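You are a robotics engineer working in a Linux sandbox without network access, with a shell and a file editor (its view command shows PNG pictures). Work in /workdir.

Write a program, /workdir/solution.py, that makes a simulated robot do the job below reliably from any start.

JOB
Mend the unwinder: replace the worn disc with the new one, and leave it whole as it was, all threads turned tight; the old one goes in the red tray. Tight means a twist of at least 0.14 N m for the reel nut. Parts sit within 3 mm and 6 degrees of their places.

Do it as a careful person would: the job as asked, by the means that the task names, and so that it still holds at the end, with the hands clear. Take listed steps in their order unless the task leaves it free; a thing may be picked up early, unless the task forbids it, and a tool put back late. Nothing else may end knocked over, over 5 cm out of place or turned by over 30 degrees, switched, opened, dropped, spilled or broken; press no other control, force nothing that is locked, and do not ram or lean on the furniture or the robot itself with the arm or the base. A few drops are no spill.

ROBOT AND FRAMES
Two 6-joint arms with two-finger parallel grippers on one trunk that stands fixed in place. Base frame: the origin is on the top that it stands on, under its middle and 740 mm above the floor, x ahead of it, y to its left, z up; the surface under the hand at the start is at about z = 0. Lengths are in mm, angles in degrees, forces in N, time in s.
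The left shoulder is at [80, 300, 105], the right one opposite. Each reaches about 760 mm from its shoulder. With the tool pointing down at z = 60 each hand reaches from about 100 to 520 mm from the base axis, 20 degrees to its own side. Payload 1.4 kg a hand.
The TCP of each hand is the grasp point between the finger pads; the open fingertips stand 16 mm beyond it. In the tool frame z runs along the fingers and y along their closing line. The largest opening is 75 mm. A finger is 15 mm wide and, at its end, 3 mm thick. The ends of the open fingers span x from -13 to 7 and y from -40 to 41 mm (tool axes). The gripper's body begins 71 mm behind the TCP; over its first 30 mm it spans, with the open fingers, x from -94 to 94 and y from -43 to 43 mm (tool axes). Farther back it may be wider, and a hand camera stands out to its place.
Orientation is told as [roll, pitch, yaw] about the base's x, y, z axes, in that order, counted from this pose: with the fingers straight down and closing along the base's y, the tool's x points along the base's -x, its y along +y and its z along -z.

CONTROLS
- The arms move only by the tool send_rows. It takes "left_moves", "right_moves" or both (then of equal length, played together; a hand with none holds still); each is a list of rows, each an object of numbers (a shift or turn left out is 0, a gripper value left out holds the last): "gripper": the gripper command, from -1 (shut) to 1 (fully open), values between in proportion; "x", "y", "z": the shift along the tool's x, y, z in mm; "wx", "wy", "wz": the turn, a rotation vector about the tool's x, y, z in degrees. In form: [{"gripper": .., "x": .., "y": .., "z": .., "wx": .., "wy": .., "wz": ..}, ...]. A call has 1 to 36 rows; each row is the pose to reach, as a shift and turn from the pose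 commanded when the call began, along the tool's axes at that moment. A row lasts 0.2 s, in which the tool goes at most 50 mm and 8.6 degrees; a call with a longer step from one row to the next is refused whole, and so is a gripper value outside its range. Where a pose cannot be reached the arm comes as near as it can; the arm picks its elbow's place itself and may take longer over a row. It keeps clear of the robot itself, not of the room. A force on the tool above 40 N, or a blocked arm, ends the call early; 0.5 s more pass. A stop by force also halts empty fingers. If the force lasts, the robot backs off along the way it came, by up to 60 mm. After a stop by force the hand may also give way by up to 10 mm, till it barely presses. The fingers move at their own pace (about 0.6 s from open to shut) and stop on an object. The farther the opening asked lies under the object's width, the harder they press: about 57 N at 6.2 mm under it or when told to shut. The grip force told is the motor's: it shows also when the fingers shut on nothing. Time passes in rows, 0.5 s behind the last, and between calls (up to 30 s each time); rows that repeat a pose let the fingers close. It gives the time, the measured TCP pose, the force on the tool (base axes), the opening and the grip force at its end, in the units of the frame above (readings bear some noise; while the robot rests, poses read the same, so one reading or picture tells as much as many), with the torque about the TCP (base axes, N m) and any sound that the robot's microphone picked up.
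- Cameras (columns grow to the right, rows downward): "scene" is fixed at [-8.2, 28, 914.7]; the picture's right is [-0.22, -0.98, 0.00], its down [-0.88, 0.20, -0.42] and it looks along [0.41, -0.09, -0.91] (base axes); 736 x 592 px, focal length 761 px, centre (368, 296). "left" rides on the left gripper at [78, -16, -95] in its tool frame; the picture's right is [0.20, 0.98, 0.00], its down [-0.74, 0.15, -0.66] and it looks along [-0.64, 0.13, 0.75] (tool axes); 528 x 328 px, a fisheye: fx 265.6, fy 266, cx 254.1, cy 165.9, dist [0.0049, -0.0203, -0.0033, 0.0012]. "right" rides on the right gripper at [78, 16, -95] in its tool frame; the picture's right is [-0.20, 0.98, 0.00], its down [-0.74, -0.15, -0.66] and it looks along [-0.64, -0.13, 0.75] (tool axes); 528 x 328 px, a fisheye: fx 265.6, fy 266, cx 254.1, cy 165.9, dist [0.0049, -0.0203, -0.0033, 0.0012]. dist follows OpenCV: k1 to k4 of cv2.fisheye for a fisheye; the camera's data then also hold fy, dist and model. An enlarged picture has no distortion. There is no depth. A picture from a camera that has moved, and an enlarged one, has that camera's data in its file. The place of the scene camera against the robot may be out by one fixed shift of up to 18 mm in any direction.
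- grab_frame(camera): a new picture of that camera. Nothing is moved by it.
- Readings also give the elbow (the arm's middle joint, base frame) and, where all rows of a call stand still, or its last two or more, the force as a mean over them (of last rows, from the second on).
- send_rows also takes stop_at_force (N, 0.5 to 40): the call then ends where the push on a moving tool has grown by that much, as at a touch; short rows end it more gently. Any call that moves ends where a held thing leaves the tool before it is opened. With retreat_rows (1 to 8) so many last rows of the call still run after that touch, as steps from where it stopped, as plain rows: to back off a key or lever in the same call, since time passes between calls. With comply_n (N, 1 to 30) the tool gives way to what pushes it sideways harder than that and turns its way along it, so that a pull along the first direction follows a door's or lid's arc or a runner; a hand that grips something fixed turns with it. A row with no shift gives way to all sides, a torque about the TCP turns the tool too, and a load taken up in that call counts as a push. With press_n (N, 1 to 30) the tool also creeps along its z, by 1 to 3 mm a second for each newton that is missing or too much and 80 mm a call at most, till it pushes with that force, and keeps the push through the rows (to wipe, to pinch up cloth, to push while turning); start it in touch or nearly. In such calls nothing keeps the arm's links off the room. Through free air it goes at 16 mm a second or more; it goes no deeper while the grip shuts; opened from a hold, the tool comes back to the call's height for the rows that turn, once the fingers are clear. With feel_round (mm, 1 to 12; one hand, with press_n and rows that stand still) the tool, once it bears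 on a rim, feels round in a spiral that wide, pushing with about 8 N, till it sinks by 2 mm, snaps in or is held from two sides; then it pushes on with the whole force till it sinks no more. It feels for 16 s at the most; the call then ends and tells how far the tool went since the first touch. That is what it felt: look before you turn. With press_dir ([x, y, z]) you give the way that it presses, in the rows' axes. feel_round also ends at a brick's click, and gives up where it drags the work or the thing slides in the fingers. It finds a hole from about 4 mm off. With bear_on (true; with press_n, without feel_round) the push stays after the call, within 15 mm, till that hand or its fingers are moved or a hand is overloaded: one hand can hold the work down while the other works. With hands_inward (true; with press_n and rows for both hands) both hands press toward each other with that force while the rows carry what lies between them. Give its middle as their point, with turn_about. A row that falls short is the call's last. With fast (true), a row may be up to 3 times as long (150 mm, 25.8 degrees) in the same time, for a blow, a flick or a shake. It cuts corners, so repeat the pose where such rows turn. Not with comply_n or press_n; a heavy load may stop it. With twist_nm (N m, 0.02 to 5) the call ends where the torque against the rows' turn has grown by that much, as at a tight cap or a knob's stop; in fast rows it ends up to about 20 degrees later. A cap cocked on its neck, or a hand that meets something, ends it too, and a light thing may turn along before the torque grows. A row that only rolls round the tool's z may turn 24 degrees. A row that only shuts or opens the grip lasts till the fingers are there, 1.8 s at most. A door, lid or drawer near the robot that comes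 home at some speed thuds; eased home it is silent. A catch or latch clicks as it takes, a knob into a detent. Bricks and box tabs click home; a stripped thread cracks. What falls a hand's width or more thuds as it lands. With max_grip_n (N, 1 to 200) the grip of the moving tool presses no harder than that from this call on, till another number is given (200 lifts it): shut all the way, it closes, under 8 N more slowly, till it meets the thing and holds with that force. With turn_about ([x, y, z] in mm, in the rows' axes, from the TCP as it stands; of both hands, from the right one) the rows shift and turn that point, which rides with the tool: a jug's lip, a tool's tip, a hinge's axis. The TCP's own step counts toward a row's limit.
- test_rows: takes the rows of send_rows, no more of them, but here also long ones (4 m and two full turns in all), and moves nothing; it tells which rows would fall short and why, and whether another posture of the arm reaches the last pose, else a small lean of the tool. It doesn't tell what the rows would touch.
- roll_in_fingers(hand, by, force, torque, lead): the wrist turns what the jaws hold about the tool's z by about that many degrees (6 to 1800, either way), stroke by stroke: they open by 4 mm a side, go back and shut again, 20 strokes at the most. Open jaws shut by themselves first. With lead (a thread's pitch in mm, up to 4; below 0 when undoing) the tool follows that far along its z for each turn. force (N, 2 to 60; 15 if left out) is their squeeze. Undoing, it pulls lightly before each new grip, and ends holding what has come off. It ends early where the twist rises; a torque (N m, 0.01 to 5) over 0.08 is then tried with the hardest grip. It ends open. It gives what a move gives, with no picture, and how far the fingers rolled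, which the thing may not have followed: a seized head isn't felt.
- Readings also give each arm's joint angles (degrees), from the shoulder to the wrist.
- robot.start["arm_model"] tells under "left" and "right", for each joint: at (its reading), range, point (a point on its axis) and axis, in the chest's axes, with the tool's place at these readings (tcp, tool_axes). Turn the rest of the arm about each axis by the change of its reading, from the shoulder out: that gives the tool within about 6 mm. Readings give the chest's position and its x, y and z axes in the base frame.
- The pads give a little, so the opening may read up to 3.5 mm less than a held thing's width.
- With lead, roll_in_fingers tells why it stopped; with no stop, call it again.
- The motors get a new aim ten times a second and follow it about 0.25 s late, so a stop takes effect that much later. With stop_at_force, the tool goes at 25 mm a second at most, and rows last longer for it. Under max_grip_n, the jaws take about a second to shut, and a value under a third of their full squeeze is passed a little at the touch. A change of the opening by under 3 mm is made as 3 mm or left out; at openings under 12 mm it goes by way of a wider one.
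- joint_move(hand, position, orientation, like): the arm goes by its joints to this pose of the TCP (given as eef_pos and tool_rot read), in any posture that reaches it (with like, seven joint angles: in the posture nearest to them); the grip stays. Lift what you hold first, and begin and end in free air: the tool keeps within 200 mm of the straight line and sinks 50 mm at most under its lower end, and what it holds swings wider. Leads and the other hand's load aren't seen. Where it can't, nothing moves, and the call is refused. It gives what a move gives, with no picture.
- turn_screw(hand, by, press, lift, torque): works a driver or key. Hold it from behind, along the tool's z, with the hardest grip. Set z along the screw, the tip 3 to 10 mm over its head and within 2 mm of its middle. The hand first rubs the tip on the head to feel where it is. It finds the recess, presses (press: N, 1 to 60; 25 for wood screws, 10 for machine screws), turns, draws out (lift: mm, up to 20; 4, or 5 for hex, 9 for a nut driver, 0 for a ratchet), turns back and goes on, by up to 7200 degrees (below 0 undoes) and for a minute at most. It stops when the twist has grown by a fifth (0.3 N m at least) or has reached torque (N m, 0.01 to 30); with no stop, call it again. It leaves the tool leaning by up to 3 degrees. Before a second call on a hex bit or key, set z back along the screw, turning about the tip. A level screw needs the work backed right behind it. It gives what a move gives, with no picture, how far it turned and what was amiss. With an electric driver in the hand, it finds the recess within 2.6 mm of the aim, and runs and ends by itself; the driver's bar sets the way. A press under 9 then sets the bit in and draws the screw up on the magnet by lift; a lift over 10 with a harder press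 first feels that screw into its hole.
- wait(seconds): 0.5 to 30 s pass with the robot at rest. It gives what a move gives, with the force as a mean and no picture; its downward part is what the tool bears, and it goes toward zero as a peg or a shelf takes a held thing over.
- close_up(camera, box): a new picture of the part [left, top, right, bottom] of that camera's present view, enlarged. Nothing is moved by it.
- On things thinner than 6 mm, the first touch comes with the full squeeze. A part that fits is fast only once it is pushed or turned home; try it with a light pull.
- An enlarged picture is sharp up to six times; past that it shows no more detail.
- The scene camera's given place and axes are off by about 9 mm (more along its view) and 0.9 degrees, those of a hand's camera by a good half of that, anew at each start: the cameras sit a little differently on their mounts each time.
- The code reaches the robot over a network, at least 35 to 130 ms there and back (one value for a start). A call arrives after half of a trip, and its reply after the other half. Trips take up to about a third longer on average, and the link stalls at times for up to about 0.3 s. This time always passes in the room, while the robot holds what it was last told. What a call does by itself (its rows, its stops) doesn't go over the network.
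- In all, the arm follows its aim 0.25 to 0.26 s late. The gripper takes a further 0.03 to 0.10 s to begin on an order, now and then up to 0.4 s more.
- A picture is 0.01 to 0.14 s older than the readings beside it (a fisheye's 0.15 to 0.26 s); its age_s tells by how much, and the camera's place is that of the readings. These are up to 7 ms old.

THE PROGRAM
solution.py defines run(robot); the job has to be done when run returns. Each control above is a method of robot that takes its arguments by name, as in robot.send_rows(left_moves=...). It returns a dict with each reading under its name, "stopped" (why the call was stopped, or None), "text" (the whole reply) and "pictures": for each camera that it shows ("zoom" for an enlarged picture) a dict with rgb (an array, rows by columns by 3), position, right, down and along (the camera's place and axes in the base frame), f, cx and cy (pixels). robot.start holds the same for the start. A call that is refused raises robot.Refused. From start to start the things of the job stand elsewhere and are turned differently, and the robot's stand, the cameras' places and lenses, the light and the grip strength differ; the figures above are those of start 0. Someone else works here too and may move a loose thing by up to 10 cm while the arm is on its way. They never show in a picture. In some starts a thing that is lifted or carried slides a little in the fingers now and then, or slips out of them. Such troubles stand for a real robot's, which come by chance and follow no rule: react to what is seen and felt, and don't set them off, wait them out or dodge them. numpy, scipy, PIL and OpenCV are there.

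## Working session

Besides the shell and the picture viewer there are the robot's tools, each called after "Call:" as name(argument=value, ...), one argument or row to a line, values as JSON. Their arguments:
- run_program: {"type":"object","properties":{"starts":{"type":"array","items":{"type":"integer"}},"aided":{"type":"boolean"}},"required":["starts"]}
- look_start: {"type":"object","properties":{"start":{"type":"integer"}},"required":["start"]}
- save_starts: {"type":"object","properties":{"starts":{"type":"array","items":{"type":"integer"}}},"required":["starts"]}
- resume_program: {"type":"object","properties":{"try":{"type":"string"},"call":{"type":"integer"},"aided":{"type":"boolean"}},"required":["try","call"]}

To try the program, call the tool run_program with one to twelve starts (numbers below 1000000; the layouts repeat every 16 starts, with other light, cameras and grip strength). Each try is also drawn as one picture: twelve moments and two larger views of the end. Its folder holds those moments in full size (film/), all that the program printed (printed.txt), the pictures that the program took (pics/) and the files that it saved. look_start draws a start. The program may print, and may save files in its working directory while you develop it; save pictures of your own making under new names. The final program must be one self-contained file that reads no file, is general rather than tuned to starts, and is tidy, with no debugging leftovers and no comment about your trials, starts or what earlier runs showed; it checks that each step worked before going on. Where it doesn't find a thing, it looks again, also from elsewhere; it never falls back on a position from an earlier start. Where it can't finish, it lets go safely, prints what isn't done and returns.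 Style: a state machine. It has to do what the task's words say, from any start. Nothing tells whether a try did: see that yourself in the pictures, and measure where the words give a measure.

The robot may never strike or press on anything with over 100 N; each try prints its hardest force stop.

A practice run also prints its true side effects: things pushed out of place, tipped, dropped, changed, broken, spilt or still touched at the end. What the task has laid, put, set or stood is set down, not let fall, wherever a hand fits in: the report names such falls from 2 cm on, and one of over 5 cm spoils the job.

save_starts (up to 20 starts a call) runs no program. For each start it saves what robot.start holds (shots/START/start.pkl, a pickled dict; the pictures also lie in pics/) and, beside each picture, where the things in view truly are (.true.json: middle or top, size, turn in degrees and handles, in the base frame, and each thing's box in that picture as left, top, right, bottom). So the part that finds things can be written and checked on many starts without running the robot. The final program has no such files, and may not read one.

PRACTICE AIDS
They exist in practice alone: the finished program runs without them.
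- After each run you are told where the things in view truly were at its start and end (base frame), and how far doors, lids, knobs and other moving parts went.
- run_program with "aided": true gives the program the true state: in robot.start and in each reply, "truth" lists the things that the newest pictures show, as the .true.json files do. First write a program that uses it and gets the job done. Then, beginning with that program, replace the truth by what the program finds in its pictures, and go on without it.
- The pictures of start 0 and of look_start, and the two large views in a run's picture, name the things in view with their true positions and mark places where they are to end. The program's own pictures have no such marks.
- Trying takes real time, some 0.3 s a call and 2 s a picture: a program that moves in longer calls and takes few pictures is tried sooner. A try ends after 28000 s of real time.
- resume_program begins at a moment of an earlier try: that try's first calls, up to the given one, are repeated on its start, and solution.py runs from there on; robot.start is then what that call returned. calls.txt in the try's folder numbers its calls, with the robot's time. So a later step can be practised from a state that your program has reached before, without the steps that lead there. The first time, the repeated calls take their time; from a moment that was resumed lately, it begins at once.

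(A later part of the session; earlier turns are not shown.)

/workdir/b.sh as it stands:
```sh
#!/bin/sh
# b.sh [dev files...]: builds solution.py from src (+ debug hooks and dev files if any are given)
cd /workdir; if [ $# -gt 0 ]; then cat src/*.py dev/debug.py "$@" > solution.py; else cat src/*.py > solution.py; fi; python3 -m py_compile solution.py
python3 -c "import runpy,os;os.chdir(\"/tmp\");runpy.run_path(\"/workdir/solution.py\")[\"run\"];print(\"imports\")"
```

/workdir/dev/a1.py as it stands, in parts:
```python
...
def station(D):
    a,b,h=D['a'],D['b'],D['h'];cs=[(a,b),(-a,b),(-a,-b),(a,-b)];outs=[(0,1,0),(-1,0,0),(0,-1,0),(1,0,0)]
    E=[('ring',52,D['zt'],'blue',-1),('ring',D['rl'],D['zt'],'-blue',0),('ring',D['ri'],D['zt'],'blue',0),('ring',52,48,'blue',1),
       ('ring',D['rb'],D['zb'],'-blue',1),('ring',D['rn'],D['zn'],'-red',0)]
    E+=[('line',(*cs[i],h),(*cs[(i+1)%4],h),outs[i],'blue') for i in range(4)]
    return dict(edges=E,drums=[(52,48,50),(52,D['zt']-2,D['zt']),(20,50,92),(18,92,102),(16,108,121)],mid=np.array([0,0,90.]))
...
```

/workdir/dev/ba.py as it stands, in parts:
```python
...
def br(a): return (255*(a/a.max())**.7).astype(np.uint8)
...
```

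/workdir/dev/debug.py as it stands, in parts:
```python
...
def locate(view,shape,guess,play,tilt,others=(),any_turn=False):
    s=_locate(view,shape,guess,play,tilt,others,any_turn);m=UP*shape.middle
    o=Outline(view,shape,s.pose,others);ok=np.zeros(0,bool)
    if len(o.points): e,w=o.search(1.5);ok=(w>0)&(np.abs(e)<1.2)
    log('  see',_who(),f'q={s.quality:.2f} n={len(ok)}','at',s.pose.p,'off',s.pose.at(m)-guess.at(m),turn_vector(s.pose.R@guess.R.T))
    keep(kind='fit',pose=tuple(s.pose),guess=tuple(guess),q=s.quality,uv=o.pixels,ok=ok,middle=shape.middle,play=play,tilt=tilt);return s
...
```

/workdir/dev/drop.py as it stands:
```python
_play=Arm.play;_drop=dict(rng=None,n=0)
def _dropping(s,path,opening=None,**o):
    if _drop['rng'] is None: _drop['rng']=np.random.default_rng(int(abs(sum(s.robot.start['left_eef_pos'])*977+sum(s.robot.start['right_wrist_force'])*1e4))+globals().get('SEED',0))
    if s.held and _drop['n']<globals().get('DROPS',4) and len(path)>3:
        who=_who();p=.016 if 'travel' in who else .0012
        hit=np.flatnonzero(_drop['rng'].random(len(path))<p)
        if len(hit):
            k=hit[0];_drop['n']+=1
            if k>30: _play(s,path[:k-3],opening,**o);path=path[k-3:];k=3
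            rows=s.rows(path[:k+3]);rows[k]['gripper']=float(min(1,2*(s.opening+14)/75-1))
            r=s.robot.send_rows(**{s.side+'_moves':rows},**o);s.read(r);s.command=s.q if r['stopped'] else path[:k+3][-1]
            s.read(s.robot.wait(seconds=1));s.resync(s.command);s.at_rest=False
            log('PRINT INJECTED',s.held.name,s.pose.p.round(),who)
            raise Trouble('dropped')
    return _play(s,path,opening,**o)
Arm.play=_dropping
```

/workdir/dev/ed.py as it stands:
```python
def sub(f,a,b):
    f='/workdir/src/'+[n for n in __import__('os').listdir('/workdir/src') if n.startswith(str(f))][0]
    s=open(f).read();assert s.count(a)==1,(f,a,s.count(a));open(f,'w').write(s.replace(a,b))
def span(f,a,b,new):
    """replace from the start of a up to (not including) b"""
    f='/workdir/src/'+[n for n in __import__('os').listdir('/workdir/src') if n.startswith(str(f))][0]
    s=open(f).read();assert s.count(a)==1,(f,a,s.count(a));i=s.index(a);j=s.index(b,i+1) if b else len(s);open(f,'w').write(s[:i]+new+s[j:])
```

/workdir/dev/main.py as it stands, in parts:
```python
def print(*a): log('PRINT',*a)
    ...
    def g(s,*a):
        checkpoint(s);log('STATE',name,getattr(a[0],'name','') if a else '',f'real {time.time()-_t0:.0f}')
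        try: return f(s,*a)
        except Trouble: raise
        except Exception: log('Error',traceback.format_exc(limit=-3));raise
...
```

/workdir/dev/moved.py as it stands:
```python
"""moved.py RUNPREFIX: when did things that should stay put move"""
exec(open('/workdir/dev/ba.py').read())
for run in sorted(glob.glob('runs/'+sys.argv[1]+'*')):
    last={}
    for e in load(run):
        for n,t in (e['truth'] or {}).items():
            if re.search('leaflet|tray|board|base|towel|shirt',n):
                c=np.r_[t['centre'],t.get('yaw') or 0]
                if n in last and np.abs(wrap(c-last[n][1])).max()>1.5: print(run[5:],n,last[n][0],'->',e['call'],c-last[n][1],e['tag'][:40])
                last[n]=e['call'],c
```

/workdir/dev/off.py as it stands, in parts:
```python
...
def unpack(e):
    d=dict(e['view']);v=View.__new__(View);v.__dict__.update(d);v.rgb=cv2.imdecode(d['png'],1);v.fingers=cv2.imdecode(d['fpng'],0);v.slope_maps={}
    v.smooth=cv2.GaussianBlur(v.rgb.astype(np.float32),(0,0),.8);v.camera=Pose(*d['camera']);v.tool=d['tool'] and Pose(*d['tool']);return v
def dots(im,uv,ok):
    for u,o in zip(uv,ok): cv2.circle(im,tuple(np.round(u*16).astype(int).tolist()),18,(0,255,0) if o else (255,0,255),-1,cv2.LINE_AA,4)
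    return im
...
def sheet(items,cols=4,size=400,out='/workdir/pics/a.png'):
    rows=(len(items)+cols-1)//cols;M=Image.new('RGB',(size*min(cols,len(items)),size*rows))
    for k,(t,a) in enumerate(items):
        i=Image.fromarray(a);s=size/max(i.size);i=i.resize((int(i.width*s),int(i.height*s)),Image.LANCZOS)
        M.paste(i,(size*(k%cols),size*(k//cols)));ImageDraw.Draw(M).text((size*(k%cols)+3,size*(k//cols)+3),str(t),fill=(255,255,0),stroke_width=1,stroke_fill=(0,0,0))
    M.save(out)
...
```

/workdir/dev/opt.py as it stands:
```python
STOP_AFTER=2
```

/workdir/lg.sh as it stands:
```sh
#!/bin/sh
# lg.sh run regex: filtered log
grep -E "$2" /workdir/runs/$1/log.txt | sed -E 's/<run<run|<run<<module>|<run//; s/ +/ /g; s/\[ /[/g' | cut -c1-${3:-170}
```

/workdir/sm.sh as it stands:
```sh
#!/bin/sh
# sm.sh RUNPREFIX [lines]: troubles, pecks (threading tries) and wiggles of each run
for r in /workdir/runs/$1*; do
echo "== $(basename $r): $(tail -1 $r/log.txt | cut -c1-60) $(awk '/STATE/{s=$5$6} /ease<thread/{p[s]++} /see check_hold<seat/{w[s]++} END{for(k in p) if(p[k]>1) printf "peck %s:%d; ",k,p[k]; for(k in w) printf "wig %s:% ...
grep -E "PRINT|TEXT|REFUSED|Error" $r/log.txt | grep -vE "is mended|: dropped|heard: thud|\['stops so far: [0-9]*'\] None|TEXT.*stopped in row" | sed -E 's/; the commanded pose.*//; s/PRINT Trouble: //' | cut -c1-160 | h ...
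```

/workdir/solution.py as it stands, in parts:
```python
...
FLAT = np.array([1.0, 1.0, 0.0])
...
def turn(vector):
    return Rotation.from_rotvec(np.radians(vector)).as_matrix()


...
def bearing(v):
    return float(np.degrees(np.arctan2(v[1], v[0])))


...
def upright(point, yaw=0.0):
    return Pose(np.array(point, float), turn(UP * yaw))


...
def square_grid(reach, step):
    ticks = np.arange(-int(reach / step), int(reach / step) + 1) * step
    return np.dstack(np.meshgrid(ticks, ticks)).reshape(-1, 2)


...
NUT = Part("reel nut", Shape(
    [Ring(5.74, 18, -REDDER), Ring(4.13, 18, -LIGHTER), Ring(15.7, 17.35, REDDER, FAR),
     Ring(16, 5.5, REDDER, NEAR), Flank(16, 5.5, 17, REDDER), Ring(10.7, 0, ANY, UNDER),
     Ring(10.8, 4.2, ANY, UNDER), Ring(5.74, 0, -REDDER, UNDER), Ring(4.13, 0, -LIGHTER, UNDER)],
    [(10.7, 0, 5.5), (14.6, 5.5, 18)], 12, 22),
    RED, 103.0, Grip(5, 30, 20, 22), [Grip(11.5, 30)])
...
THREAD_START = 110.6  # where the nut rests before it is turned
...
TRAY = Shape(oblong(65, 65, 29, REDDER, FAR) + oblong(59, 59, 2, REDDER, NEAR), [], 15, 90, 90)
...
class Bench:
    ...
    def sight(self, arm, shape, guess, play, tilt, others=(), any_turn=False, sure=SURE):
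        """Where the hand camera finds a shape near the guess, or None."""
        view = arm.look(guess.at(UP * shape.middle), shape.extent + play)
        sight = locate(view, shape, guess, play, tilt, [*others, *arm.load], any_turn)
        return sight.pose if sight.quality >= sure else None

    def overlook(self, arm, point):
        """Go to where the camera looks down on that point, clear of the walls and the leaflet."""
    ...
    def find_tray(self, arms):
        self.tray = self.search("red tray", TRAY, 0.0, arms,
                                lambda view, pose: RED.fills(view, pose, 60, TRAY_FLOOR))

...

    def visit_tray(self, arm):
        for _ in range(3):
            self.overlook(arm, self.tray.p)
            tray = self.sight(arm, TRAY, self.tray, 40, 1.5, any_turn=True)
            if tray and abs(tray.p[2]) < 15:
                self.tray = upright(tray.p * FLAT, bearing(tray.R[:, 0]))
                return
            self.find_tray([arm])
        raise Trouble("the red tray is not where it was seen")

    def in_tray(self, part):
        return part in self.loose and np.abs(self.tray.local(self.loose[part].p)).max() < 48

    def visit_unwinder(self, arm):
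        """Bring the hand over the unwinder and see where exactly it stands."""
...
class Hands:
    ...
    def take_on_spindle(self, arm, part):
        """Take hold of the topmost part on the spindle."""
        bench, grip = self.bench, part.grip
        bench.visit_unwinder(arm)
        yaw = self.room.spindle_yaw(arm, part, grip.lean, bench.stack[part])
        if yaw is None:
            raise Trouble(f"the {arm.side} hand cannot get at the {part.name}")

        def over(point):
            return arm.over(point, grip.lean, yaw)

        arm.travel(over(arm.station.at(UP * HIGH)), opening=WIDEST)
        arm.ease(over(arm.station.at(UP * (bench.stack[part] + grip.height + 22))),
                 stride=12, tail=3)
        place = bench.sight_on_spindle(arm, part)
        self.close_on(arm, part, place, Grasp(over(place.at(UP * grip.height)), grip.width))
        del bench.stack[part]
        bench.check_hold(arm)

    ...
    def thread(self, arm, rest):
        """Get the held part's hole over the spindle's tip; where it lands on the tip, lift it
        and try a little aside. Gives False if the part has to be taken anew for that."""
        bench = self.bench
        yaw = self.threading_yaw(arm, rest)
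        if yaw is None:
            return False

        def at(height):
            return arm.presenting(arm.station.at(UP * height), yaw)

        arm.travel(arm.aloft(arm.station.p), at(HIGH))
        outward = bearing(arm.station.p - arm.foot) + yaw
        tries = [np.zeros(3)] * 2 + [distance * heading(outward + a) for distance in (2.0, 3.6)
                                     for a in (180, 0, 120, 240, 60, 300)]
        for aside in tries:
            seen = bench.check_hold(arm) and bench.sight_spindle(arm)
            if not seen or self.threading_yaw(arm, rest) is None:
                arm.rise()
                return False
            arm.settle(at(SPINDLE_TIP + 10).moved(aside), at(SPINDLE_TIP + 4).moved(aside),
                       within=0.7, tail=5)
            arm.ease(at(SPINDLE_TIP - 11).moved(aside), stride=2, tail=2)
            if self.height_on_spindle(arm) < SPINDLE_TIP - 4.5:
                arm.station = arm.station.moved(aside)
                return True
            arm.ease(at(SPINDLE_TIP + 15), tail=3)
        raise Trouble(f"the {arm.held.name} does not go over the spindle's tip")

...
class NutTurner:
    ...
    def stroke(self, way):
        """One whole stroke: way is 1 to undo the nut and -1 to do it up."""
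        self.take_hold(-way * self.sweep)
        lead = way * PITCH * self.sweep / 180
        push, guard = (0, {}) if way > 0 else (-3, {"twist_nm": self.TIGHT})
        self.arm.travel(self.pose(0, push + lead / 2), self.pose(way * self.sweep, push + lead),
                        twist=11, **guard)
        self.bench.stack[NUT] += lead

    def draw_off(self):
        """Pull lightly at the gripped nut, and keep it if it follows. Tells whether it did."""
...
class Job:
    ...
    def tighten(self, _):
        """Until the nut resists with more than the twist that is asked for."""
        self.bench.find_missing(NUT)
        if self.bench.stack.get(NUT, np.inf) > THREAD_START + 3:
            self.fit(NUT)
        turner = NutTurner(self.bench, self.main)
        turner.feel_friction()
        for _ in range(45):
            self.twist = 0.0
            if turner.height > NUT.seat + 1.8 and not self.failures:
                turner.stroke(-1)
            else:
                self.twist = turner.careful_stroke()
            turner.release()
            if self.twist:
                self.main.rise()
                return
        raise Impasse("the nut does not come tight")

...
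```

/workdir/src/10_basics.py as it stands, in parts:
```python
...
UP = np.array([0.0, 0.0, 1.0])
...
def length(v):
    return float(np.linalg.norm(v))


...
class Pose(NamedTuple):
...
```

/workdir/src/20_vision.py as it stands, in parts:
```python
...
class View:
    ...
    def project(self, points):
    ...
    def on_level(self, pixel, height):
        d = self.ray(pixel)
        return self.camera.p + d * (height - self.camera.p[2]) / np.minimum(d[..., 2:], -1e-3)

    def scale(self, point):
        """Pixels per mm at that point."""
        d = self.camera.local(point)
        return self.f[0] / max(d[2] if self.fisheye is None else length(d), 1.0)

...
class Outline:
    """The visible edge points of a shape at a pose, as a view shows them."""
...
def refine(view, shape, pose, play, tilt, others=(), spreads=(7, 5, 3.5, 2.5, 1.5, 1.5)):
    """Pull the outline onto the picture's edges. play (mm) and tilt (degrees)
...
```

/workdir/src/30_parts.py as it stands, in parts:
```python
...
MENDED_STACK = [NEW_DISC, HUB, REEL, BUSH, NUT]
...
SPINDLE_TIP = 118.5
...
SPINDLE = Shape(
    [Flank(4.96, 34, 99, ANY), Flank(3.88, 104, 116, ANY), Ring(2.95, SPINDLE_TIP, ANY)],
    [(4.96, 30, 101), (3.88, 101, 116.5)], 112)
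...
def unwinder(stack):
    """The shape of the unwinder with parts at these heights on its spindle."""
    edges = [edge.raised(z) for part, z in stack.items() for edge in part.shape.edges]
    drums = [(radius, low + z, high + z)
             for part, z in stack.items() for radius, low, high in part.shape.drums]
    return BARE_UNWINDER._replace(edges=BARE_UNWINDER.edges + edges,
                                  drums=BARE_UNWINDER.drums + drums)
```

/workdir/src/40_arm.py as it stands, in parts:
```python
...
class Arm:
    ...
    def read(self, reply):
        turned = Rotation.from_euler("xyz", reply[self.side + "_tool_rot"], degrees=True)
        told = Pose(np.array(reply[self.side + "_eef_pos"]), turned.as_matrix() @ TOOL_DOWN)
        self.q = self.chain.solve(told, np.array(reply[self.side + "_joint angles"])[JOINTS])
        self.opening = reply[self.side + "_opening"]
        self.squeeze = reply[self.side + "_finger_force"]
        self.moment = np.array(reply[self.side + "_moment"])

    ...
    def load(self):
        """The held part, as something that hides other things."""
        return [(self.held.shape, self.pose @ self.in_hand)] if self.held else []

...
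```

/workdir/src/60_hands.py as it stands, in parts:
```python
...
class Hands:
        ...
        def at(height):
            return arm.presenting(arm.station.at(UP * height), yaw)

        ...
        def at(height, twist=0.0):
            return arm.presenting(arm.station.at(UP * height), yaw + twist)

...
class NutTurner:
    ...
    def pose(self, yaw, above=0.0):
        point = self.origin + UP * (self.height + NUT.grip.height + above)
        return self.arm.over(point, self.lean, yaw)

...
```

```bash
cd /workdir && cat > dev/tip.py <<'E'
exec(open('/workdir/dev/ba.py').read())
import pickle
D=pickle.load(open('/workdir/dev/tipset.pkl','rb'))
shape=unwinder({p:p.seat for p in MENDED_STACK[:-1]});S=SPINDLE._replace(drums=shape.drums)
rows=[];it=[]
for n,e,hit,k in D:
    v=unpack(e);W=Pose(*e['fits'][0]['pose']);tip=W.at(UP*SPINDLE_TIP)
    sh=lambda s:(v.on_level(v.project(s.pose.at(UP*SPINDLE_TIP)),tip[2])-tip)[:2]
    a=refine(v,S,W,2,.01,spreads=(3,2,1.5));b=locate(v,S,W,3,.01)
    rows.append((n[2:3]+n[9:],k,round(a.quality,2),sh(a).round(1),round(b.quality,2),sh(b).round(1),(hit-tip)[:2].round(1)))
    if k>2 or length(sh(a)-sh(b))>.8:
        im=br(v.rgb);o=Outline(v,S,b.pose);c=v.project(b.pose.at(UP*112)).astype(int);h=int(16*v.scale(tip))
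        im=cv2.resize(im[c[1]-h:c[1]+h,c[0]-h:c[0]+h],None,fx=3,fy=3,interpolation=cv2.INTER_CUBIC);dots(im,(o.pixels-c+h+.5)*3-.5,np.ones(len(o.pixels),bool));it.append((rows[-1][0]+f' k{k}',im))
for r in rows:
    if r[1]>1 or length(r[3]-r[5])>.6: print(*r)
A=np.array([r[3]*(r[2]>.7) for r in rows]);B=np.array([r[5] for r in rows]);H=np.array([r[6] for r in rows])
print('rms none/old/new',[np.sqrt(((X-H)**2).sum(1).mean()).round(2) for X in(0*A,A,B)],np.percentile([r[4] for r in rows],[0,10,50]),np.percentile([r[2] for r in rows],[0,10,50]),v.scale(tip))
sheet(it[:10],200,5)
E
python3 dev/tip.py
```

```text
921 3 0.91 [0.3 0.3] 0.91 [0.3 0.3] [-0.8  0.5]
928 1 0.52 [-0.4 -0.1] 0.87 [1.2 1.6] [0.3 0.4]
138 2 0.87 [-0.2  0.2] 0.89 [-0.2  0.2] [-1.2 -0.8]
144 2 0.93 [-0.2 -0. ] 0.96 [-0.2 -0. ] [ 0.3 -0.3]
348 2 0.87 [-1.2  0.3] 0.89 [-1.2  0.3] [-1.  -0.3]
353 2 0.96 [1.1 0.8] 0.93 [1.1 0.8] [-1.1  1.2]
654 1 0.43 [-0.3 -0.1] 0.8 [1.1 2. ] [-0.  -0.4]
863 2 0.91 [ 0.1 -0.1] 0.93 [ 0.  -0.1] [0.6 0.5]
864 4 0.89 [-0.9  0.2] 0.89 [-0.9  0.2] [-0.3 -1.4]
868 3 0.89 [0.8 1.3] 0.89 [0.8 1.3] [ 0.  -0.4]
869 16 0.87 [-0.2  1.3] 0.87 [-0.2  1.3] [-1.8  1.3]
870 2 0.89 [-0.1 -0.7] 0.89 [-0.1 -0.7] [-0.6 -1.9]
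878 2 0.87 [ 0.1 -0.1] 0.85 [ 0.1 -0.1] [0.5 0.9]
rms none/old/new [np.float64(1.07), np.float64(1.08), np.float64(1.16)] [0.78 0.83 0.89] [0.43 0.83 0.88] 3.2726686411516424
```

View /workdir/pics/a.png

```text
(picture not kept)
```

```bash
cd /workdir && for r in runs/019* runs/02[0136]* runs/028*; do awk '/STATE tighten/{f=1} f&&/ NUT /{sw=$6} f&&/travel<stroke<tighten/{t+=2*sw;fast++} f&&/take_hold<careful_stroke|clamp<take_hold/{} f&&/ TW /{y=$4; if(y>=sw-2.01&&y>0){if(c++)t+=sw-ly}; ly=y} END{if(c)printf "%.1f/%d ", (t+sw-ly)/360*1.25,fast}' $r/log.txt; done | tr ' ' '\n' | sort -n | tr '\n' ' '; ./lg.sh 028_start78 '^\[8(19|20|21) ' 220 | sed -E 's/.* F /F /' | head -3
```

```text
7.4/10 7.8/9 8.2/10 8.2/10 8.2/11 8.2/11 8.2/7 8.2/7 8.2/8 8.2/9 8.3/10 8.3/10 8.3/10 8.3/10 8.3/10 8.3/10 8.3/10 8.3/10 8.3/11 8.3/11 8.3/11 8.3/11 8.3/11 8.3/11 8.3/11 8.3/11 8.3/12 8.3/14 8.3/7 8.3/7 8.3/7 8.3/7 8.3/7 8.3/8 8.3/8 8.3/8 8.3/8 8.3/8 8.3/9 8.3/9 8.3/9 8.3/9 8.4/11 8.4/12 8.4/13 8.4/14 8.4/8 8.5/13 F [1.8 0.4 -0.8] Mz -0.3 w 30.8 51.6
```

```bash
cd /workdir && python3 - <<'E'
exec(open('dev/ed.py').read())
sub(60,'''        bench.visit_unwinder(arm)
        self.origin''','''        self.risen = 0.0  # how far the strokes should have brought the nut up the thread
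        bench.visit_unwinder(arm)
        self.origin''')
sub(60,'''        self.bench.stack[NUT] += lead
''','''        self.bench.stack[NUT] += lead
        self.risen += lead
''')
sub(70,'''            if turner.height > NUT.seat + 1.8 and not self.failures:''','''            to_go = min(turner.height, THREAD_START + turner.risen) - NUT.seat
            if to_go > 1.8 and not self.failures:''')
span(60,'''        outward = bearing(arm.station.p - arm.foot) + yaw
''','''            seen = bench.check_hold''','''        outward = bearing(arm.station.p - arm.foot) + yaw
        misses = sorted(square_grid(4, 1.3), key=lambda miss: length(miss * [1, 1.3] + [0.3, 0]))
        for aside in (misses[:1] + misses[:27]) @ turn(UP * outward).T[:2]:
''')
span(50,'''    def visit_tray(self, arm):''','''            self.find_tray([arm])''','''    def visit_tray(self, arm):
        """Bring the hand over the tray and see where exactly it stands."""
        for _ in range(3):
            for play in (40, 10):
                self.overlook(arm, self.tray.p)
                tray = self.sight(arm, TRAY, self.tray, play, 1.5, any_turn=True)
                if tray is None:
                    break
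                self.tray = upright(tray.p * FLAT, bearing(tray.R[:, 0]))
                if abs(tray.p[2]) < 15:
                    return
''')
E
python3 dev/lint.py; echo "DROPS=2;MAX_CALLS=2600" > dev/opt.py; ./b.sh dev/opt.py dev/drop.py dev/main.py; python3 - <<'E'
import runpy,os;os.chdir('/tmp');g=runpy.run_path('/workdir/solution.py');globals().update({k:g[k] for k in('square_grid','length','turn','UP')})
m=sorted(square_grid(4, 1.3), key=lambda miss: length(miss * [1, 1.3] + [0.3, 0]));print(((m[:1]+m[:27])@turn(UP*90).T[:2])[:,:2].round(1).tolist())
E
```

```text
imports
[[0.0, 0.0], [0.0, 0.0], [-0.0, -1.3], [0.0, 1.3], [1.3, -0.0], [-1.3, 0.0], [1.3, -1.3], [-1.3, -1.3], [-0.0, -2.6], [1.3, 1.3], [-1.3, 1.3], [1.3, -2.6], [-1.3, -2.6], [0.0, 2.6], [1.3, 2.6], [-1.3, 2.6], [2.6, -0.0], [-2.6, 0.0], [2.6, -1.3], [-2.6, -1.3], [-0.0, -3.9], [2.6, 1.3], [-2.6, 1.3], [1.3, -3.9], [-1.3, -3.9], [2.6, -2.6], [-2.6, -2.6], [0.0, 3.9]]
```

Call:
run_program(
  starts=[72,73,76,77,80,85],
  aided=true,
)

```text
start 72: the program ran to its end; ended at 1336 s after 962 calls; force stops 0; side effects: none; picture: runs/029_start72/film.png
truly, at the start (base frame, mm): unwinder base middle [224.0, -139.0, 59.0], turned -163.0 degrees; new disc middle [317.0, 64.0, 21.0], turned 83.0 degrees; reel hub middle [224.0, -139.0, 55.0], turned -163.0 degrees; string reel middle [224.0, -139.0, 70.0], turned -163.0 degrees; centring bush middle [224.0, -139.0, 93.0], turned -163.0 degrees; reel nut middle [224.0, -139.0, 112.0], turned -163.0 degrees; worn disc middle [224.0, -139.0, 35.0], turned -163.0 degrees; red tray top [360.0, -469.0, 4.0], turned 115.0 degrees; towel middle [355.0, 379.0, 22.0], its own corners [[264.0, 362.0, 4.0], [318.0, 428.0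, 4.0], [304.0, 463.0, 13.0], [484.0, 288.0, 10.0]], 25% lying open; red tray middle [360.0, -469.0, 15.0], turned -65.0 degrees; unwinder leaflet middle [621.0, -156.0, 133.0], turned -89.0 degrees; spares board middle [317.0, 64.0, 8.0], turned -97.0 degrees
truly, at the end (base frame, mm): unwinder base middle [223.0, -139.0, 59.0], turned -163.0 degrees; new disc middle [224.0, -139.0, 34.0], turned 28.0 degrees; reel hub middle [223.0, -140.0, 54.0], turned -151.0 degrees; string reel middle [223.0, -139.0, 70.0], turned -164.0 degrees; centring bush middle [223.0, -139.0, 92.0], turned -165.0 degrees; reel nut middle [223.0, -139.0, 111.0], turned -16.0 degrees; worn disc middle [360.0, -471.0, 9.0], turned 102.0 degrees; red tray top [361.0, -472.0, 4.0], turned 113.0 degrees; towel middle [355.0, 379.0, 22.0], its own corners [[264.0, 362.0, 4.0], [318.0, 428.0, 4.0], [304.0, 463.0, 13.0], [484.0, 288.0, 10.0]], 25% lying open; red tray middle [361.0, -472.0, 15.0], turned -67.0 degrees; spares board middle [317.0, 64.0, 8.0], turned -97.0 degrees; unwinder leaflet middle [621.0, -156.0, 133.0], turned -89.0 degrees; red t-shirt middle [367.0, -744.0, 32.0], its own corners (two of the hem, then the upper outer ends) [[446.0, -740.0, 1.0], [374.0, -748.0, 1.0], [318.0, -646.0, 1.0], [422.0, -821.0, 1.0]], the middle of its top edge [283.0, -722.0, 5.0], 21% lying open

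start 73: the program ran to its end; ended at 1318 s after 994 calls; force stops 0; side effects: none; picture: runs/029_start73/film.png
truly, at the start (base frame, mm): unwinder base middle [263.0, 118.0, 59.0], turned -95.0 degrees; new disc middle [430.0, 290.0, 21.0], turned 89.0 degrees; string reel middle [263.0, 118.0, 70.0], turned -95.0 degrees; centring bush middle [263.0, 118.0, 93.0], turned -95.0 degrees; reel nut middle [263.0, 118.0, 112.0], turned -95.0 degrees; red tray top [404.0, -227.0, 4.0], turned 111.0 degrees; spares board middle [430.0, 290.0, 8.0], turned -91.0 degrees; red tray middle [404.0, -227.0, 15.0], turned -69.0 degrees; red t-shirt middle [417.0, -544.0, 32.0], its own corners (two of the hem, then the upper outer ends) [[496.0, -540.0, 1.0], [424.0, -548.0, 1.0], [368.0, -446.0, 1.0], [472.0, -621.0, 1.0]], the middle of its top edge [333.0, -522.0, 5.0], 21% lying open; towel middle [405.0, 579.0, 22.0], its own corners [[314.0, 562.0, 4.0], [368.0, 628.0, 4.0], [354.0, 663.0, 13.0], [534.0, 488.0, 10.0]], 25% lying open; unwinder leaflet middle [621.0, -75.0, 133.0], turned -94.0 degrees
truly, at the end (base frame, mm): unwinder base middle [263.0, 119.0, 59.0], turned -95.0 degrees; new disc middle [263.0, 118.0, 34.0], turned 89.0 degrees; reel hub middle [263.0, 119.0, 54.0], turned -97.0 degrees; string reel middle [263.0, 119.0, 70.0], turned -95.0 degrees; centring bush middle [263.0, 118.0, 92.0], turned 121.0 degrees; reel nut middle [263.0, 119.0, 111.0], turned 2.0 degrees; worn disc middle [404.0, -230.0, 9.0], turned -109.0 degrees; red tray top [404.0, -227.0, 4.0], turned 111.0 degrees; red tray middle [404.0, -227.0, 15.0], turned -69.0 degrees; spares board middle [430.0, 290.0, 8.0], turned -91.0 degrees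; red t-shirt middle [417.0, -544.0, 32.0], its own corners (two of the hem, then the upper outer ends) [[496.0, -540.0, 1.0], [424.0, -548.0, 1.0], [368.0, -446.0, 1.0], [472.0, -621.0, 1.0]], the middle of its top edge [333.0, -522.0, 5.0], 21% lying open; towel middle [405.0, 579.0, 22.0], its own corners [[314.0, 562.0, 4.0], [368.0, 628.0, 4.0], [354.0, 663.0, 13.0], [534.0, 488.0, 10.0]], 25% lying open; unwinder leaflet middle [621.0, -75.0, 133.0], turned -94.0 degrees

start 76: the program ran to its end; ended at 1439 s after 1025 calls; force stops 0; side effects: none; picture: runs/029_start76/film.png
truly, at the start (base frame, mm): unwinder base middle [210.0, -139.0, 59.0], turned -133.0 degrees; new disc middle [290.0, 145.0, 21.0], turned 80.0 degrees; string reel middle [210.0, -139.0, 70.0], turned -133.0 degrees; centring bush middle [210.0, -139.0, 93.0], turned -133.0 degrees; reel nut middle [210.0, -139.0, 112.0], turned -133.0 degrees; red tray top [304.0, -363.0, 4.0], turned 72.0 degrees; red tray middle [304.0, -363.0, 15.0], turned -108.0 degrees; towel middle [355.0, 429.0, 22.0], its own corners [[264.0, 412.0, 4.0], [318.0, 478.0, 4.0], [304.0, 513.0, 13.0], [484.0, 338.0, 10.0]], 25% lying open; spares board middle [290.0, 145.0, 8.0], turned -100.0 degrees; unwinder leaflet middle [580.0, -167.0, 133.0], turned -82.0 degrees; red t-shirt middle [367.0, -694.0, 32.0], its own corners (two of the hem, then the upper outer ends) [[446.0, -690.0, 1.0], [374.0, -698.0, 1.0], [318.0, -596.0, 1.0], [422.0, -771.0, 1.0]], the middle of its top edge [283.0, -672.0, 5.0], 21% lying open
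truly, at the end (base frame, mm): unwinder base middle [210.0, -139.0, 59.0], turned -133.0 degrees; new disc middle [210.0, -139.0, 34.0], turned -6.0 degrees; string reel middle [210.0, -140.0, 70.0], turned -134.0 degrees; centring bush middle [210.0, -140.0, 92.0], turned -135.0 degrees; reel nut middle [210.0, -139.0, 111.0], turned -35.0 degrees; worn disc middle [307.0, -357.0, 9.0], turned 59.0 degrees; red tray top [308.0, -359.0, 4.0], turned 70.0 degrees; red tray middle [308.0, -359.0, 15.0], turned -110.0 degrees; towel middle [355.0, 429.0, 22.0], its own corners [[264.0, 412.0, 4.0], [318.0, 478.0, 4.0], [304.0, 513.0, 13.0], [484.0, 338.0, 10.0]], 25% lying open; spares board middle [290.0, 145.0, 8.0], turned -100.0 degrees; unwinder leaflet middle [580.0, -167.0, 133.0], turned -82.0 degrees; red t-shirt middle [367.0, -694.0, 32.0], its own corners (two of the hem, then the upper outer ends) [[446.0, -690.0, 1.0], [374.0, -698.0, 1.0], [318.0, -596.0, 1.0], [422.0, -771.0, 1.0]], the middle of its top edge [283.0, -672.0, 5.0], 21% lying open

start 77: the program ran to its end; ended at 1699 s after 1254 calls; force stops 0; side effects: rs scrap was pushed out of place; rs worn was dropped, not set down; picture: runs/029_start77/film.png
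truly, at the start (base frame, mm): unwinder base middle [201.0, -72.0, 59.0], turned -126.0 degrees; new disc middle [344.0, 190.0, 21.0], turned 94.0 degrees; string reel middle [201.0, -72.0, 70.0], turned -126.0 degrees; centring bush middle [201.0, -72.0, 93.0], turned -126.0 degrees; reel nut middle [201.0, -72.0, 112.0], turned -126.0 degrees; red tray top [317.0, -301.0, 4.0], turned 77.0 degrees; red tray middle [317.0, -301.0, 15.0], turned -103.0 degrees; spares board middle [344.0, 190.0, 8.0], turned -86.0 degrees; towel middle [355.0, 479.0, 22.0], its own corners [[264.0, 462.0, 4.0], [318.0, 528.0, 4.0], [304.0, 563.0, 13.0], [484.0, 388.0, 10.0]], 25% lying open; unwinder leaflet middle [609.0, -130.0, 133.0], turned -89.0 degrees; red t-shirt middle [367.0, -644.0, 32.0], its own corners (two of the hem, then the upper outer ends) [[446.0, -640.0, 1.0], [374.0, -648.0, 1.0], [318.0, -546.0, 1.0], [422.0, -721.0, 1.0]], the middle of its top edge [283.0, -622.0, 5.0], 21% lying open
truly, at the end (base frame, mm): unwinder base middle [200.0, -71.0, 59.0], turned -126.0 degrees; new disc middle [201.0, -71.0, 34.0], turned 57.0 degrees; string reel middle [201.0, -72.0, 70.0], turned -131.0 degrees; centring bush middle [200.0, -71.0, 92.0], turned -124.0 degrees; reel nut middle [200.0, -71.0, 111.0], turned 71.0 degrees; worn disc middle [364.0, -431.0, 9.0], turned 120.0 degrees; red tray top [376.0, -397.0, 4.0], turned 66.0 degrees; red tray middle [376.0, -397.0, 15.0], turned -114.0 degrees; towel middle [355.0, 479.0, 22.0], its own corners [[264.0, 462.0, 4.0], [318.0, 528.0, 4.0], [304.0, 563.0, 13.0], [484.0, 388.0, 10.0]], 25% lying open; spares board middle [344.0, 190.0, 8.0], turned -86.0 degrees; red t-shirt middle [367.0, -644.0, 31.0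], its own corners (two of the hem, then the upper outer ends) [[446.0, -640.0, 1.0], [374.0, -648.0, 1.0], [318.0, -546.0, 1.0], [422.0, -721.0, 1.0]], the middle of its top edge [283.0, -622.0, 5.0], 20% lying open; unwinder leaflet middle [609.0, -130.0, 133.0], turned -89.0 degrees

start 80: the program ran to its end; ended at 1403 s after 1047 calls; force stops 0; side effects: none; picture: runs/029_start80/film.png
truly, at the start (base frame, mm): unwinder base middle [370.0, 29.0, 59.0], turned -66.0 degrees; new disc middle [352.0, 233.0, 21.0], turned 79.0 degrees; string reel middle [370.0, 29.0, 70.0], turned -66.0 degrees; centring bush middle [370.0, 29.0, 93.0], turned -66.0 degrees; reel nut middle [370.0, 29.0, 112.0], turned -66.0 degrees; worn disc middle [370.0, 29.0, 35.0], turned -66.0 degrees; red tray top [337.0, -252.0, 4.0], turned 79.0 degrees; spares board middle [352.0, 233.0, 8.0], turned -101.0 degrees; red tray middle [337.0, -252.0, 15.0], turned -101.0 degrees; towel middle [355.0, 529.0, 22.0], its own corners [[264.0, 512.0, 4.0], [318.0, 578.0, 4.0], [304.0, 613.0, 13.0], [484.0, 438.0, 10.0]], 25% lying open; red t-shirt middle [367.0, -594.0, 32.0], its own corners (two of the hem, then the upper outer ends) [[446.0, -590.0, 1.0], [374.0, -598.0, 1.0], [318.0, -496.0, 1.0], [422.0, -671.0, 1.0]], the middle of its top edge [283.0, -572.0, 5.0], 21% lying open; unwinder leaflet middle [615.0, -23.0, 133.0], turned -88.0 degrees
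truly, at the end (base frame, mm): unwinder base middle [369.0, 28.0, 59.0], turned -66.0 degrees; new disc middle [370.0, 28.0, 35.0], turned 29.0 degrees; reel hub middle [369.0, 29.0, 54.0], turned -68.0 degrees; string reel middle [369.0, 28.0, 70.0], turned -65.0 degrees; centring bush middle [370.0, 28.0, 92.0], turned 167.0 degrees; reel nut middle [369.0, 28.0, 111.0], turned 97.0 degrees; worn disc middle [335.0, -255.0, 9.0], turned -100.0 degrees; red tray top [339.0, -254.0, 4.0], turned 79.0 degrees; red tray middle [339.0, -254.0, 15.0], turned -101.0 degrees; spares board middle [352.0, 233.0, 8.0], turned -101.0 degrees; towel middle [355.0, 529.0, 22.0], its own corners [[264.0, 512.0, 4.0], [318.0, 578.0, 4.0], [304.0, 613.0, 13.0], [484.0, 438.0, 10.0]], 25% lying open; red t-shirt middle [367.0, -594.0, 32.0], its own corners (two of the hem, then the upper outer ends) [[446.0, -590.0, 1.0], [374.0, -598.0, 1.0], [318.0, -496.0, 1.0], [422.0, -671.0, 1.0]], the middle of its top edge [283.0, -572.0, 5.0], 21% lying open

start 85: the program ran to its end; ended at 4647 s after 2435 calls; force stops 0; side effects: none; picture: runs/029_start85/film.png
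truly, at the start (base frame, mm): unwinder base middle [351.0, -148.0, 59.0], turned -73.0 degrees; new disc middle [358.0, 78.0, 21.0], turned 101.0 degrees; string reel middle [351.0, -148.0, 70.0], turned -73.0 degrees; centring bush middle [351.0, -148.0, 93.0], turned -73.0 degrees; reel nut middle [351.0, -148.0, 112.0], turned -73.0 degrees; red tray top [311.0, -410.0, 4.0], turned 70.0 degrees; towel middle [305.0, 379.0, 22.0], its own corners [[214.0, 362.0, 4.0], [268.0, 428.0, 4.0], [254.0, 463.0, 13.0], [434.0, 288.0, 10.0]], 25% lying open; unwinder leaflet middle [557.0, -260.0, 133.0], turned -87.0 degrees; red tray middle [311.0, -410.0, 15.0], turned -110.0 degrees; spares board middle [358.0, 78.0, 8.0], turned -79.0 degrees
truly, at the end (base frame, mm): unwinder base middle [351.0, -148.0, 59.0], turned -73.0 degrees; new disc middle [358.0, 78.0, 21.0], turned 101.0 degrees; string reel middle [352.0, -147.0, 70.0], turned -76.0 degrees; centring bush middle [352.0, -148.0, 93.0], turned -73.0 degrees; reel nut middle [164.0, -282.0, 15.0], turned -159.0 degrees; red tray top [311.0, -410.0, 4.0], turned 70.0 degrees; towel middle [305.0, 379.0, 22.0], its own corners [[214.0, 362.0, 4.0], [268.0, 428.0, 4.0], [254.0, 463.0, 13.0], [434.0, 288.0, 10.0]], 25% lying open; red tray middle [311.0, -410.0, 15.0], turned -110.0 degrees; unwinder leaflet middle [557.0, -260.0, 133.0], turned -87.0 degrees; spares board middle [358.0, 78.0, 8.0], turned -79.0 degrees; red t-shirt middle [317.0, -744.0, 32.0], its own corners (two of the hem, then the upper outer ends) [[396.0, -740.0, 1.0], [324.0, -748.0, 1.0], [268.0, -646.0, 1.0], [372.0, -821.0, 1.0]], the middle of its top edge [233.0, -722.0, 5.0], 21% lying open
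```

```bash
cd /workdir && wc -l src/* && python3 dev/moved.py 029 | tail -30; ./sm.sh 029 12
```

```text
  114 src/10_basics.py
  382 src/20_vision.py
  121 src/30_parts.py
  435 src/40_arm.py
  275 src/50_bench.py
  179 src/55_room.py
  298 src/60_hands.py
  223 src/70_job.py
 2027 total
029_start77 red tray 535 -> 542 [12.  9. -6.  4.] sight<visit_tray<discard
029_start77 red tray 542 -> 545 [ 10. -27.   2.  -6.] sight<visit_tray<discard
029_start77 red tray 549 -> 552 [-46. 136.   0.  34.] search<find_tray<visit_tray
029_start77 unwinder base 559 -> 562 [-15.  11.  14.   0.] search<find_tray<visit_tray
029_start77 red tray 559 -> 562 [-54.  66.   0.  28.] search<find_tray<visit_tray
029_start77 unwinder base 569 -> 572 [ 15. -11. -14.   0.] search<find_tray<visit_tray
029_start77 red tray 569 -> 572 [  77. -180.    1.  -58.] search<find_tray<visit_tray
029_start77 red tray 579 -> 586 [ 26. -20.  -3.  -4.] sight<visit_tray<discard
029_start77 red tray 590 -> 593 [-48. 132.   4.  34.] search<find_tray<visit_tray
029_start77 unwinder base 600 -> 603 [-15.  11.  14.   0.] search<find_tray<visit_tray
029_start77 red tray 600 -> 603 [-55.  66.  -2.  28.] search<find_tray<visit_tray
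029_start77 unwinder base 610 -> 613 [ 15. -10. -14.   0.] search<find_tray<visit_tray
029_start77 red tray 610 -> 613 [  77. -180.    3.  -58.] search<find_tray<visit_tray
029_start77 red tray 620 -> 627 [ 25. -18.  -5.  -3.] sight<visit_tray<discard
029_start77 red tray 631 -> 634 [-48. 131.   3.  33.] search<find_tray<visit_tray
029_start77 unwinder base 641 -> 646 [-16.  11.  14.   0.] search<find_tray<visit_tray
029_start77 red tray 641 -> 646 [-56.  67.  -2.  28.] search<find_tray<visit_tray
029_start77 unwinder base 653 -> 657 [ 17. -11. -15.   0.] search<find_tray<visit_tray
029_start77 red tray 653 -> 657 [  79. -180.    1.  -59.] search<find_tray<visit_tray
029_start77 red tray 664 -> 671 [ 26. -17.   0.  -3.] sight<visit_tray<discard
029_start77 red tray 671 -> 674 [ 13. -36.   0.  -7.] sight<visit_tray<discard
029_start77 red tray 678 -> 681 [-63. 167.   0.  41.] search<find_tray<visit_tray
029_start77 unwinder base 688 -> 692 [-16.  11.  14.   0.] search<find_tray<visit_tray
029_start77 red tray 688 -> 692 [-55.  65.  -1.  28.] search<find_tray<visit_tray
029_start77 unwinder base 699 -> 702 [ 15. -11. -14.   0.] search<find_tray<visit_tray
029_start77 red tray 699 -> 702 [  81. -181.    2.  -59.] search<find_tray<visit_tray
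029_start77 red tray 709 -> 716 [ 38. -51.  -4.  -9.] sight<visit_tray<discard
029_start77 red tray 716 -> 721 [ 41. -36. -98.  -5.] check_hold<set_down<discard
029_start77 red tray 721 -> 728 [ 18.  -7. -28.   1.] sight<set_down<discard
029_start80 red tray 494 -> 501 [ 2. -2.  0.  0.] sight<set_down<discard
== 029_start72: [962 1336s] END real 1945 wig reelreal:1;  TW 0.32 0.26 0.28 0.4 fr 0.039 NUT 102.81
[256 352s] PRINT INJECTED reel nut [ 222. -140.  158.] ease<draw_off<unscrew
[414 559s] PRINT INJECTED reel hub [ 313. -250.   93.] travel<set_down<park
== 029_start73: [994 1318s] END real 1981  TW 0.28 0.3 0.29 0.37 fr 0.044 NUT 102.53
[329 420s] PRINT INJECTED centring bush [257. 443. 173.] travel<set_down<park
[542 743s] PRINT INJECTED reel hub [267. 125. 125.] ease<seat<fit
== 029_start76: [1025 1439s] END real 2213 peck reelnut:7; wig reelreal:1;  TW 0.25 0.29 0.29 0.37 fr 0.031 NUT 101.94
[400 555s] PRINT INJECTED worn disc [ 250. -354.  159.] travel<overlook<visit_tray
[423 585s] the worn disc is not to be seen from close by.
[649 971s] PRINT INJECTED reel nut [ 269. -503.  158.] travel<rise<lift
== 029_start77: [1254 1698s] END real 2824 peck reelhub:2; wig reelhub:3;  TW 0.0 0.27 0.32 0.35 fr 0.028 NUT 102.85
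[257 351s] PRINT INJECTED reel nut [203. -73. 161.] travel<rise<draw_off
[446 634s] PRINT INJECTED worn disc [ 308. -304.  162.] travel<set_down<discard
[469 665s] the worn disc is not to be seen from close by.
[535 742s] the red tray is not to be seen.
[579 782s] the red tray is not to be seen.
[620 820s] the red tray is not to be seen.
[664 861s] the red tray is not to be seen.
[709 904s] the red tray is not to be seen.
[816 1099s] the reel hub does not go down the spindle.
== 029_start80: [1047 1403s] END real 2105  TW 0.25 0.23 0.3 0.34 fr 0.035 NUT 101.81
[325 427s] PRINT INJECTED reel nut [464. 246.  59.] travel<set_down<park
[365 482s] PRINT INJECTED centring bush [290. -64. 173.] travel<set_down<park
== 029_start85: [2435 4647s] END real 5289  TW fr  NUT 110.11
[286 391s] PRINT INJECTED reel nut [ 347. -151.  159.] travel<rise<draw_off
[331 465s] PRINT INJECTED reel nut [ 344. -281.  164.] travel<set_down<park
[564 898s] the left arm was stopped: stopped in row 6 (left hand): the arm was blocked
[795 1330s] the left arm was stopped: stopped in row 6 (left hand): the arm was blocked (forearm on something outside)
[1029 1766s] the left arm was stopped: stopped in row 6 (left hand): the arm was blocked
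[1262 2202s] the left arm was stopped: stopped in row 6 (left hand): the arm was blocked
[1499 2646s] the left arm was stopped: stopped in row 6 (left hand): the arm was blocked
[1737 3079s] the left arm was stopped: stopped in row 6 (left hand): the arm was blocked (forearm on something outside)
[1965 3545s] the left arm was stopped: stopped in row 6 (left hand): the arm was blocked
[2196 4098s] the left arm was stopped: stopped in row 6 (left hand): the arm was blocked
[2200 4102s]   TEXT send_rows ['the left forearm leant on something, up to 10 N', 'stops so far: 8'] None
[2428 4639s] the left arm was stopped: stopped in row 6 (left hand): the arm was blocked
```

```bash
cd /workdir && cat ev.sh lg.sh sm.sh st.sh b.sh; cat dev/drop.py
```

```text
#!/bin/sh
# ev.sh run from to [regex]: compact events
awk -v a=$2 -v b=$3 '{n=substr($1,2)+0} n>=a&&n<=b' /workdir/runs/$1/log.txt | grep -E "${4:-EXAM|TRUE|CHOSE|HOLD|THREAD|PRINT|ONSP|grip<|see sight<lift|see examine}" | sed -E 's/ [0-9]+s\]/]/; s/dq \[[^]]*\] //; s/\] \[[^]]*\] F/] F/; s/ +/ /g; s/\[ /[/g; s/array//; s/(see [a-z_]*)[^ ]* (q=[^ ]* n=[^ ]*).*/\1 \2/; s/(CHOSE [a-z_]*)[^ ]*/\1/; s/(TRUE [^]]*\]).* tilt/\1 tilt/; s/(grip<[a-z_]*).* w /\1 w /; s/\.0([],])/\1/g; s/ Mz [^ ]*//' | uniq -f1 | cut -c1-140
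#!/bin/sh
# lg.sh run regex: filtered log
grep -E "$2" /workdir/runs/$1/log.txt | sed -E 's/<run<run|<run<<module>|<run//; s/ +/ /g; s/\[ /[/g' | cut -c1-${3:-170}
#!/bin/sh
# sm.sh RUNPREFIX [lines]: troubles, pecks (threading tries) and wiggles of each run
for r in /workdir/runs/$1*; do
echo "== $(basename $r): $(tail -1 $r/log.txt | cut -c1-60) $(awk '/STATE/{s=$5$6} /ease<thread/{p[s]++} /see check_hold<seat/{w[s]++} END{for(k in p) if(p[k]>1) printf "peck %s:%d; ",k,p[k]; for(k in w) printf "wig %s:%d; ",k,w[k]}' $r/log.txt) TW $(grep ' TW ' $r/log.txt | tail -4 | awk '{printf "%s ",$5} END{print "fr",$6}') $(grep ' NUT ' $r/log.txt | tail -1 | cut -d' ' -f3,4)"
grep -E "PRINT|TEXT|REFUSED|Error" $r/log.txt | grep -vE "is mended|: dropped|heard: thud|\['stops so far: [0-9]*'\] None|TEXT.*stopped in row" | sed -E 's/; the commanded pose.*//; s/PRINT Trouble: //' | cut -c1-160 | head -${2:-6}; done
#!/bin/sh
# st.sh run call: embeds that checkpoint in dev/state.py
cd /workdir; echo "STATE_CALL=$2;STATE='$(base64 -w0 runs/$1/state_$2.pkl)'" > dev/state.py
#!/bin/sh
# b.sh [dev files...]: builds solution.py from src (+ debug hooks and dev files if any are given)
cd /workdir; if [ $# -gt 0 ]; then cat src/*.py dev/debug.py "$@" > solution.py; else cat src/*.py > solution.py; fi; python3 -m py_compile solution.py
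python3 -c "import runpy,os;os.chdir(\"/tmp\");runpy.run_path(\"/workdir/solution.py\")[\"run\"];print(\"imports\")"
_play=Arm.play;_drop=dict(rng=None,n=0)
def _dropping(s,path,opening=None,**o):
    if _drop['rng'] is None: _drop['rng']=np.random.default_rng(int(abs(sum(s.robot.start['left_eef_pos'])*977+sum(s.robot.start['right_wrist_force'])*1e4))+globals().get('SEED',0))
    if s.held and _drop['n']<globals().get('DROPS',4) and len(path)>3:
        who=_who();p=.016 if 'travel' in who else .0012
        hit=np.flatnonzero(_drop['rng'].random(len(path))<p)
        if len(hit):
            k=hit[0];_drop['n']+=1
            if k>30: _play(s,path[:k-3],opening,**o);path=path[k-3:];k=3
            rows=s.rows(path[:k+3]);rows[k]['gripper']=float(min(1,2*(s.opening+14)/75-1))
            r=s.robot.send_rows(**{s.side+'_moves':rows},**o);s.read(r);s.command=s.q if r['stopped'] else path[:k+3][-1]
            s.read(s.robot.wait(seconds=1));s.resync(s.command);s.at_rest=False
            log('PRINT INJECTED',s.held.name,s.pose.p.round(),who)
            raise Trouble('dropped')
    return _play(s,path,opening,**o)
Arm.play=_dropping
```

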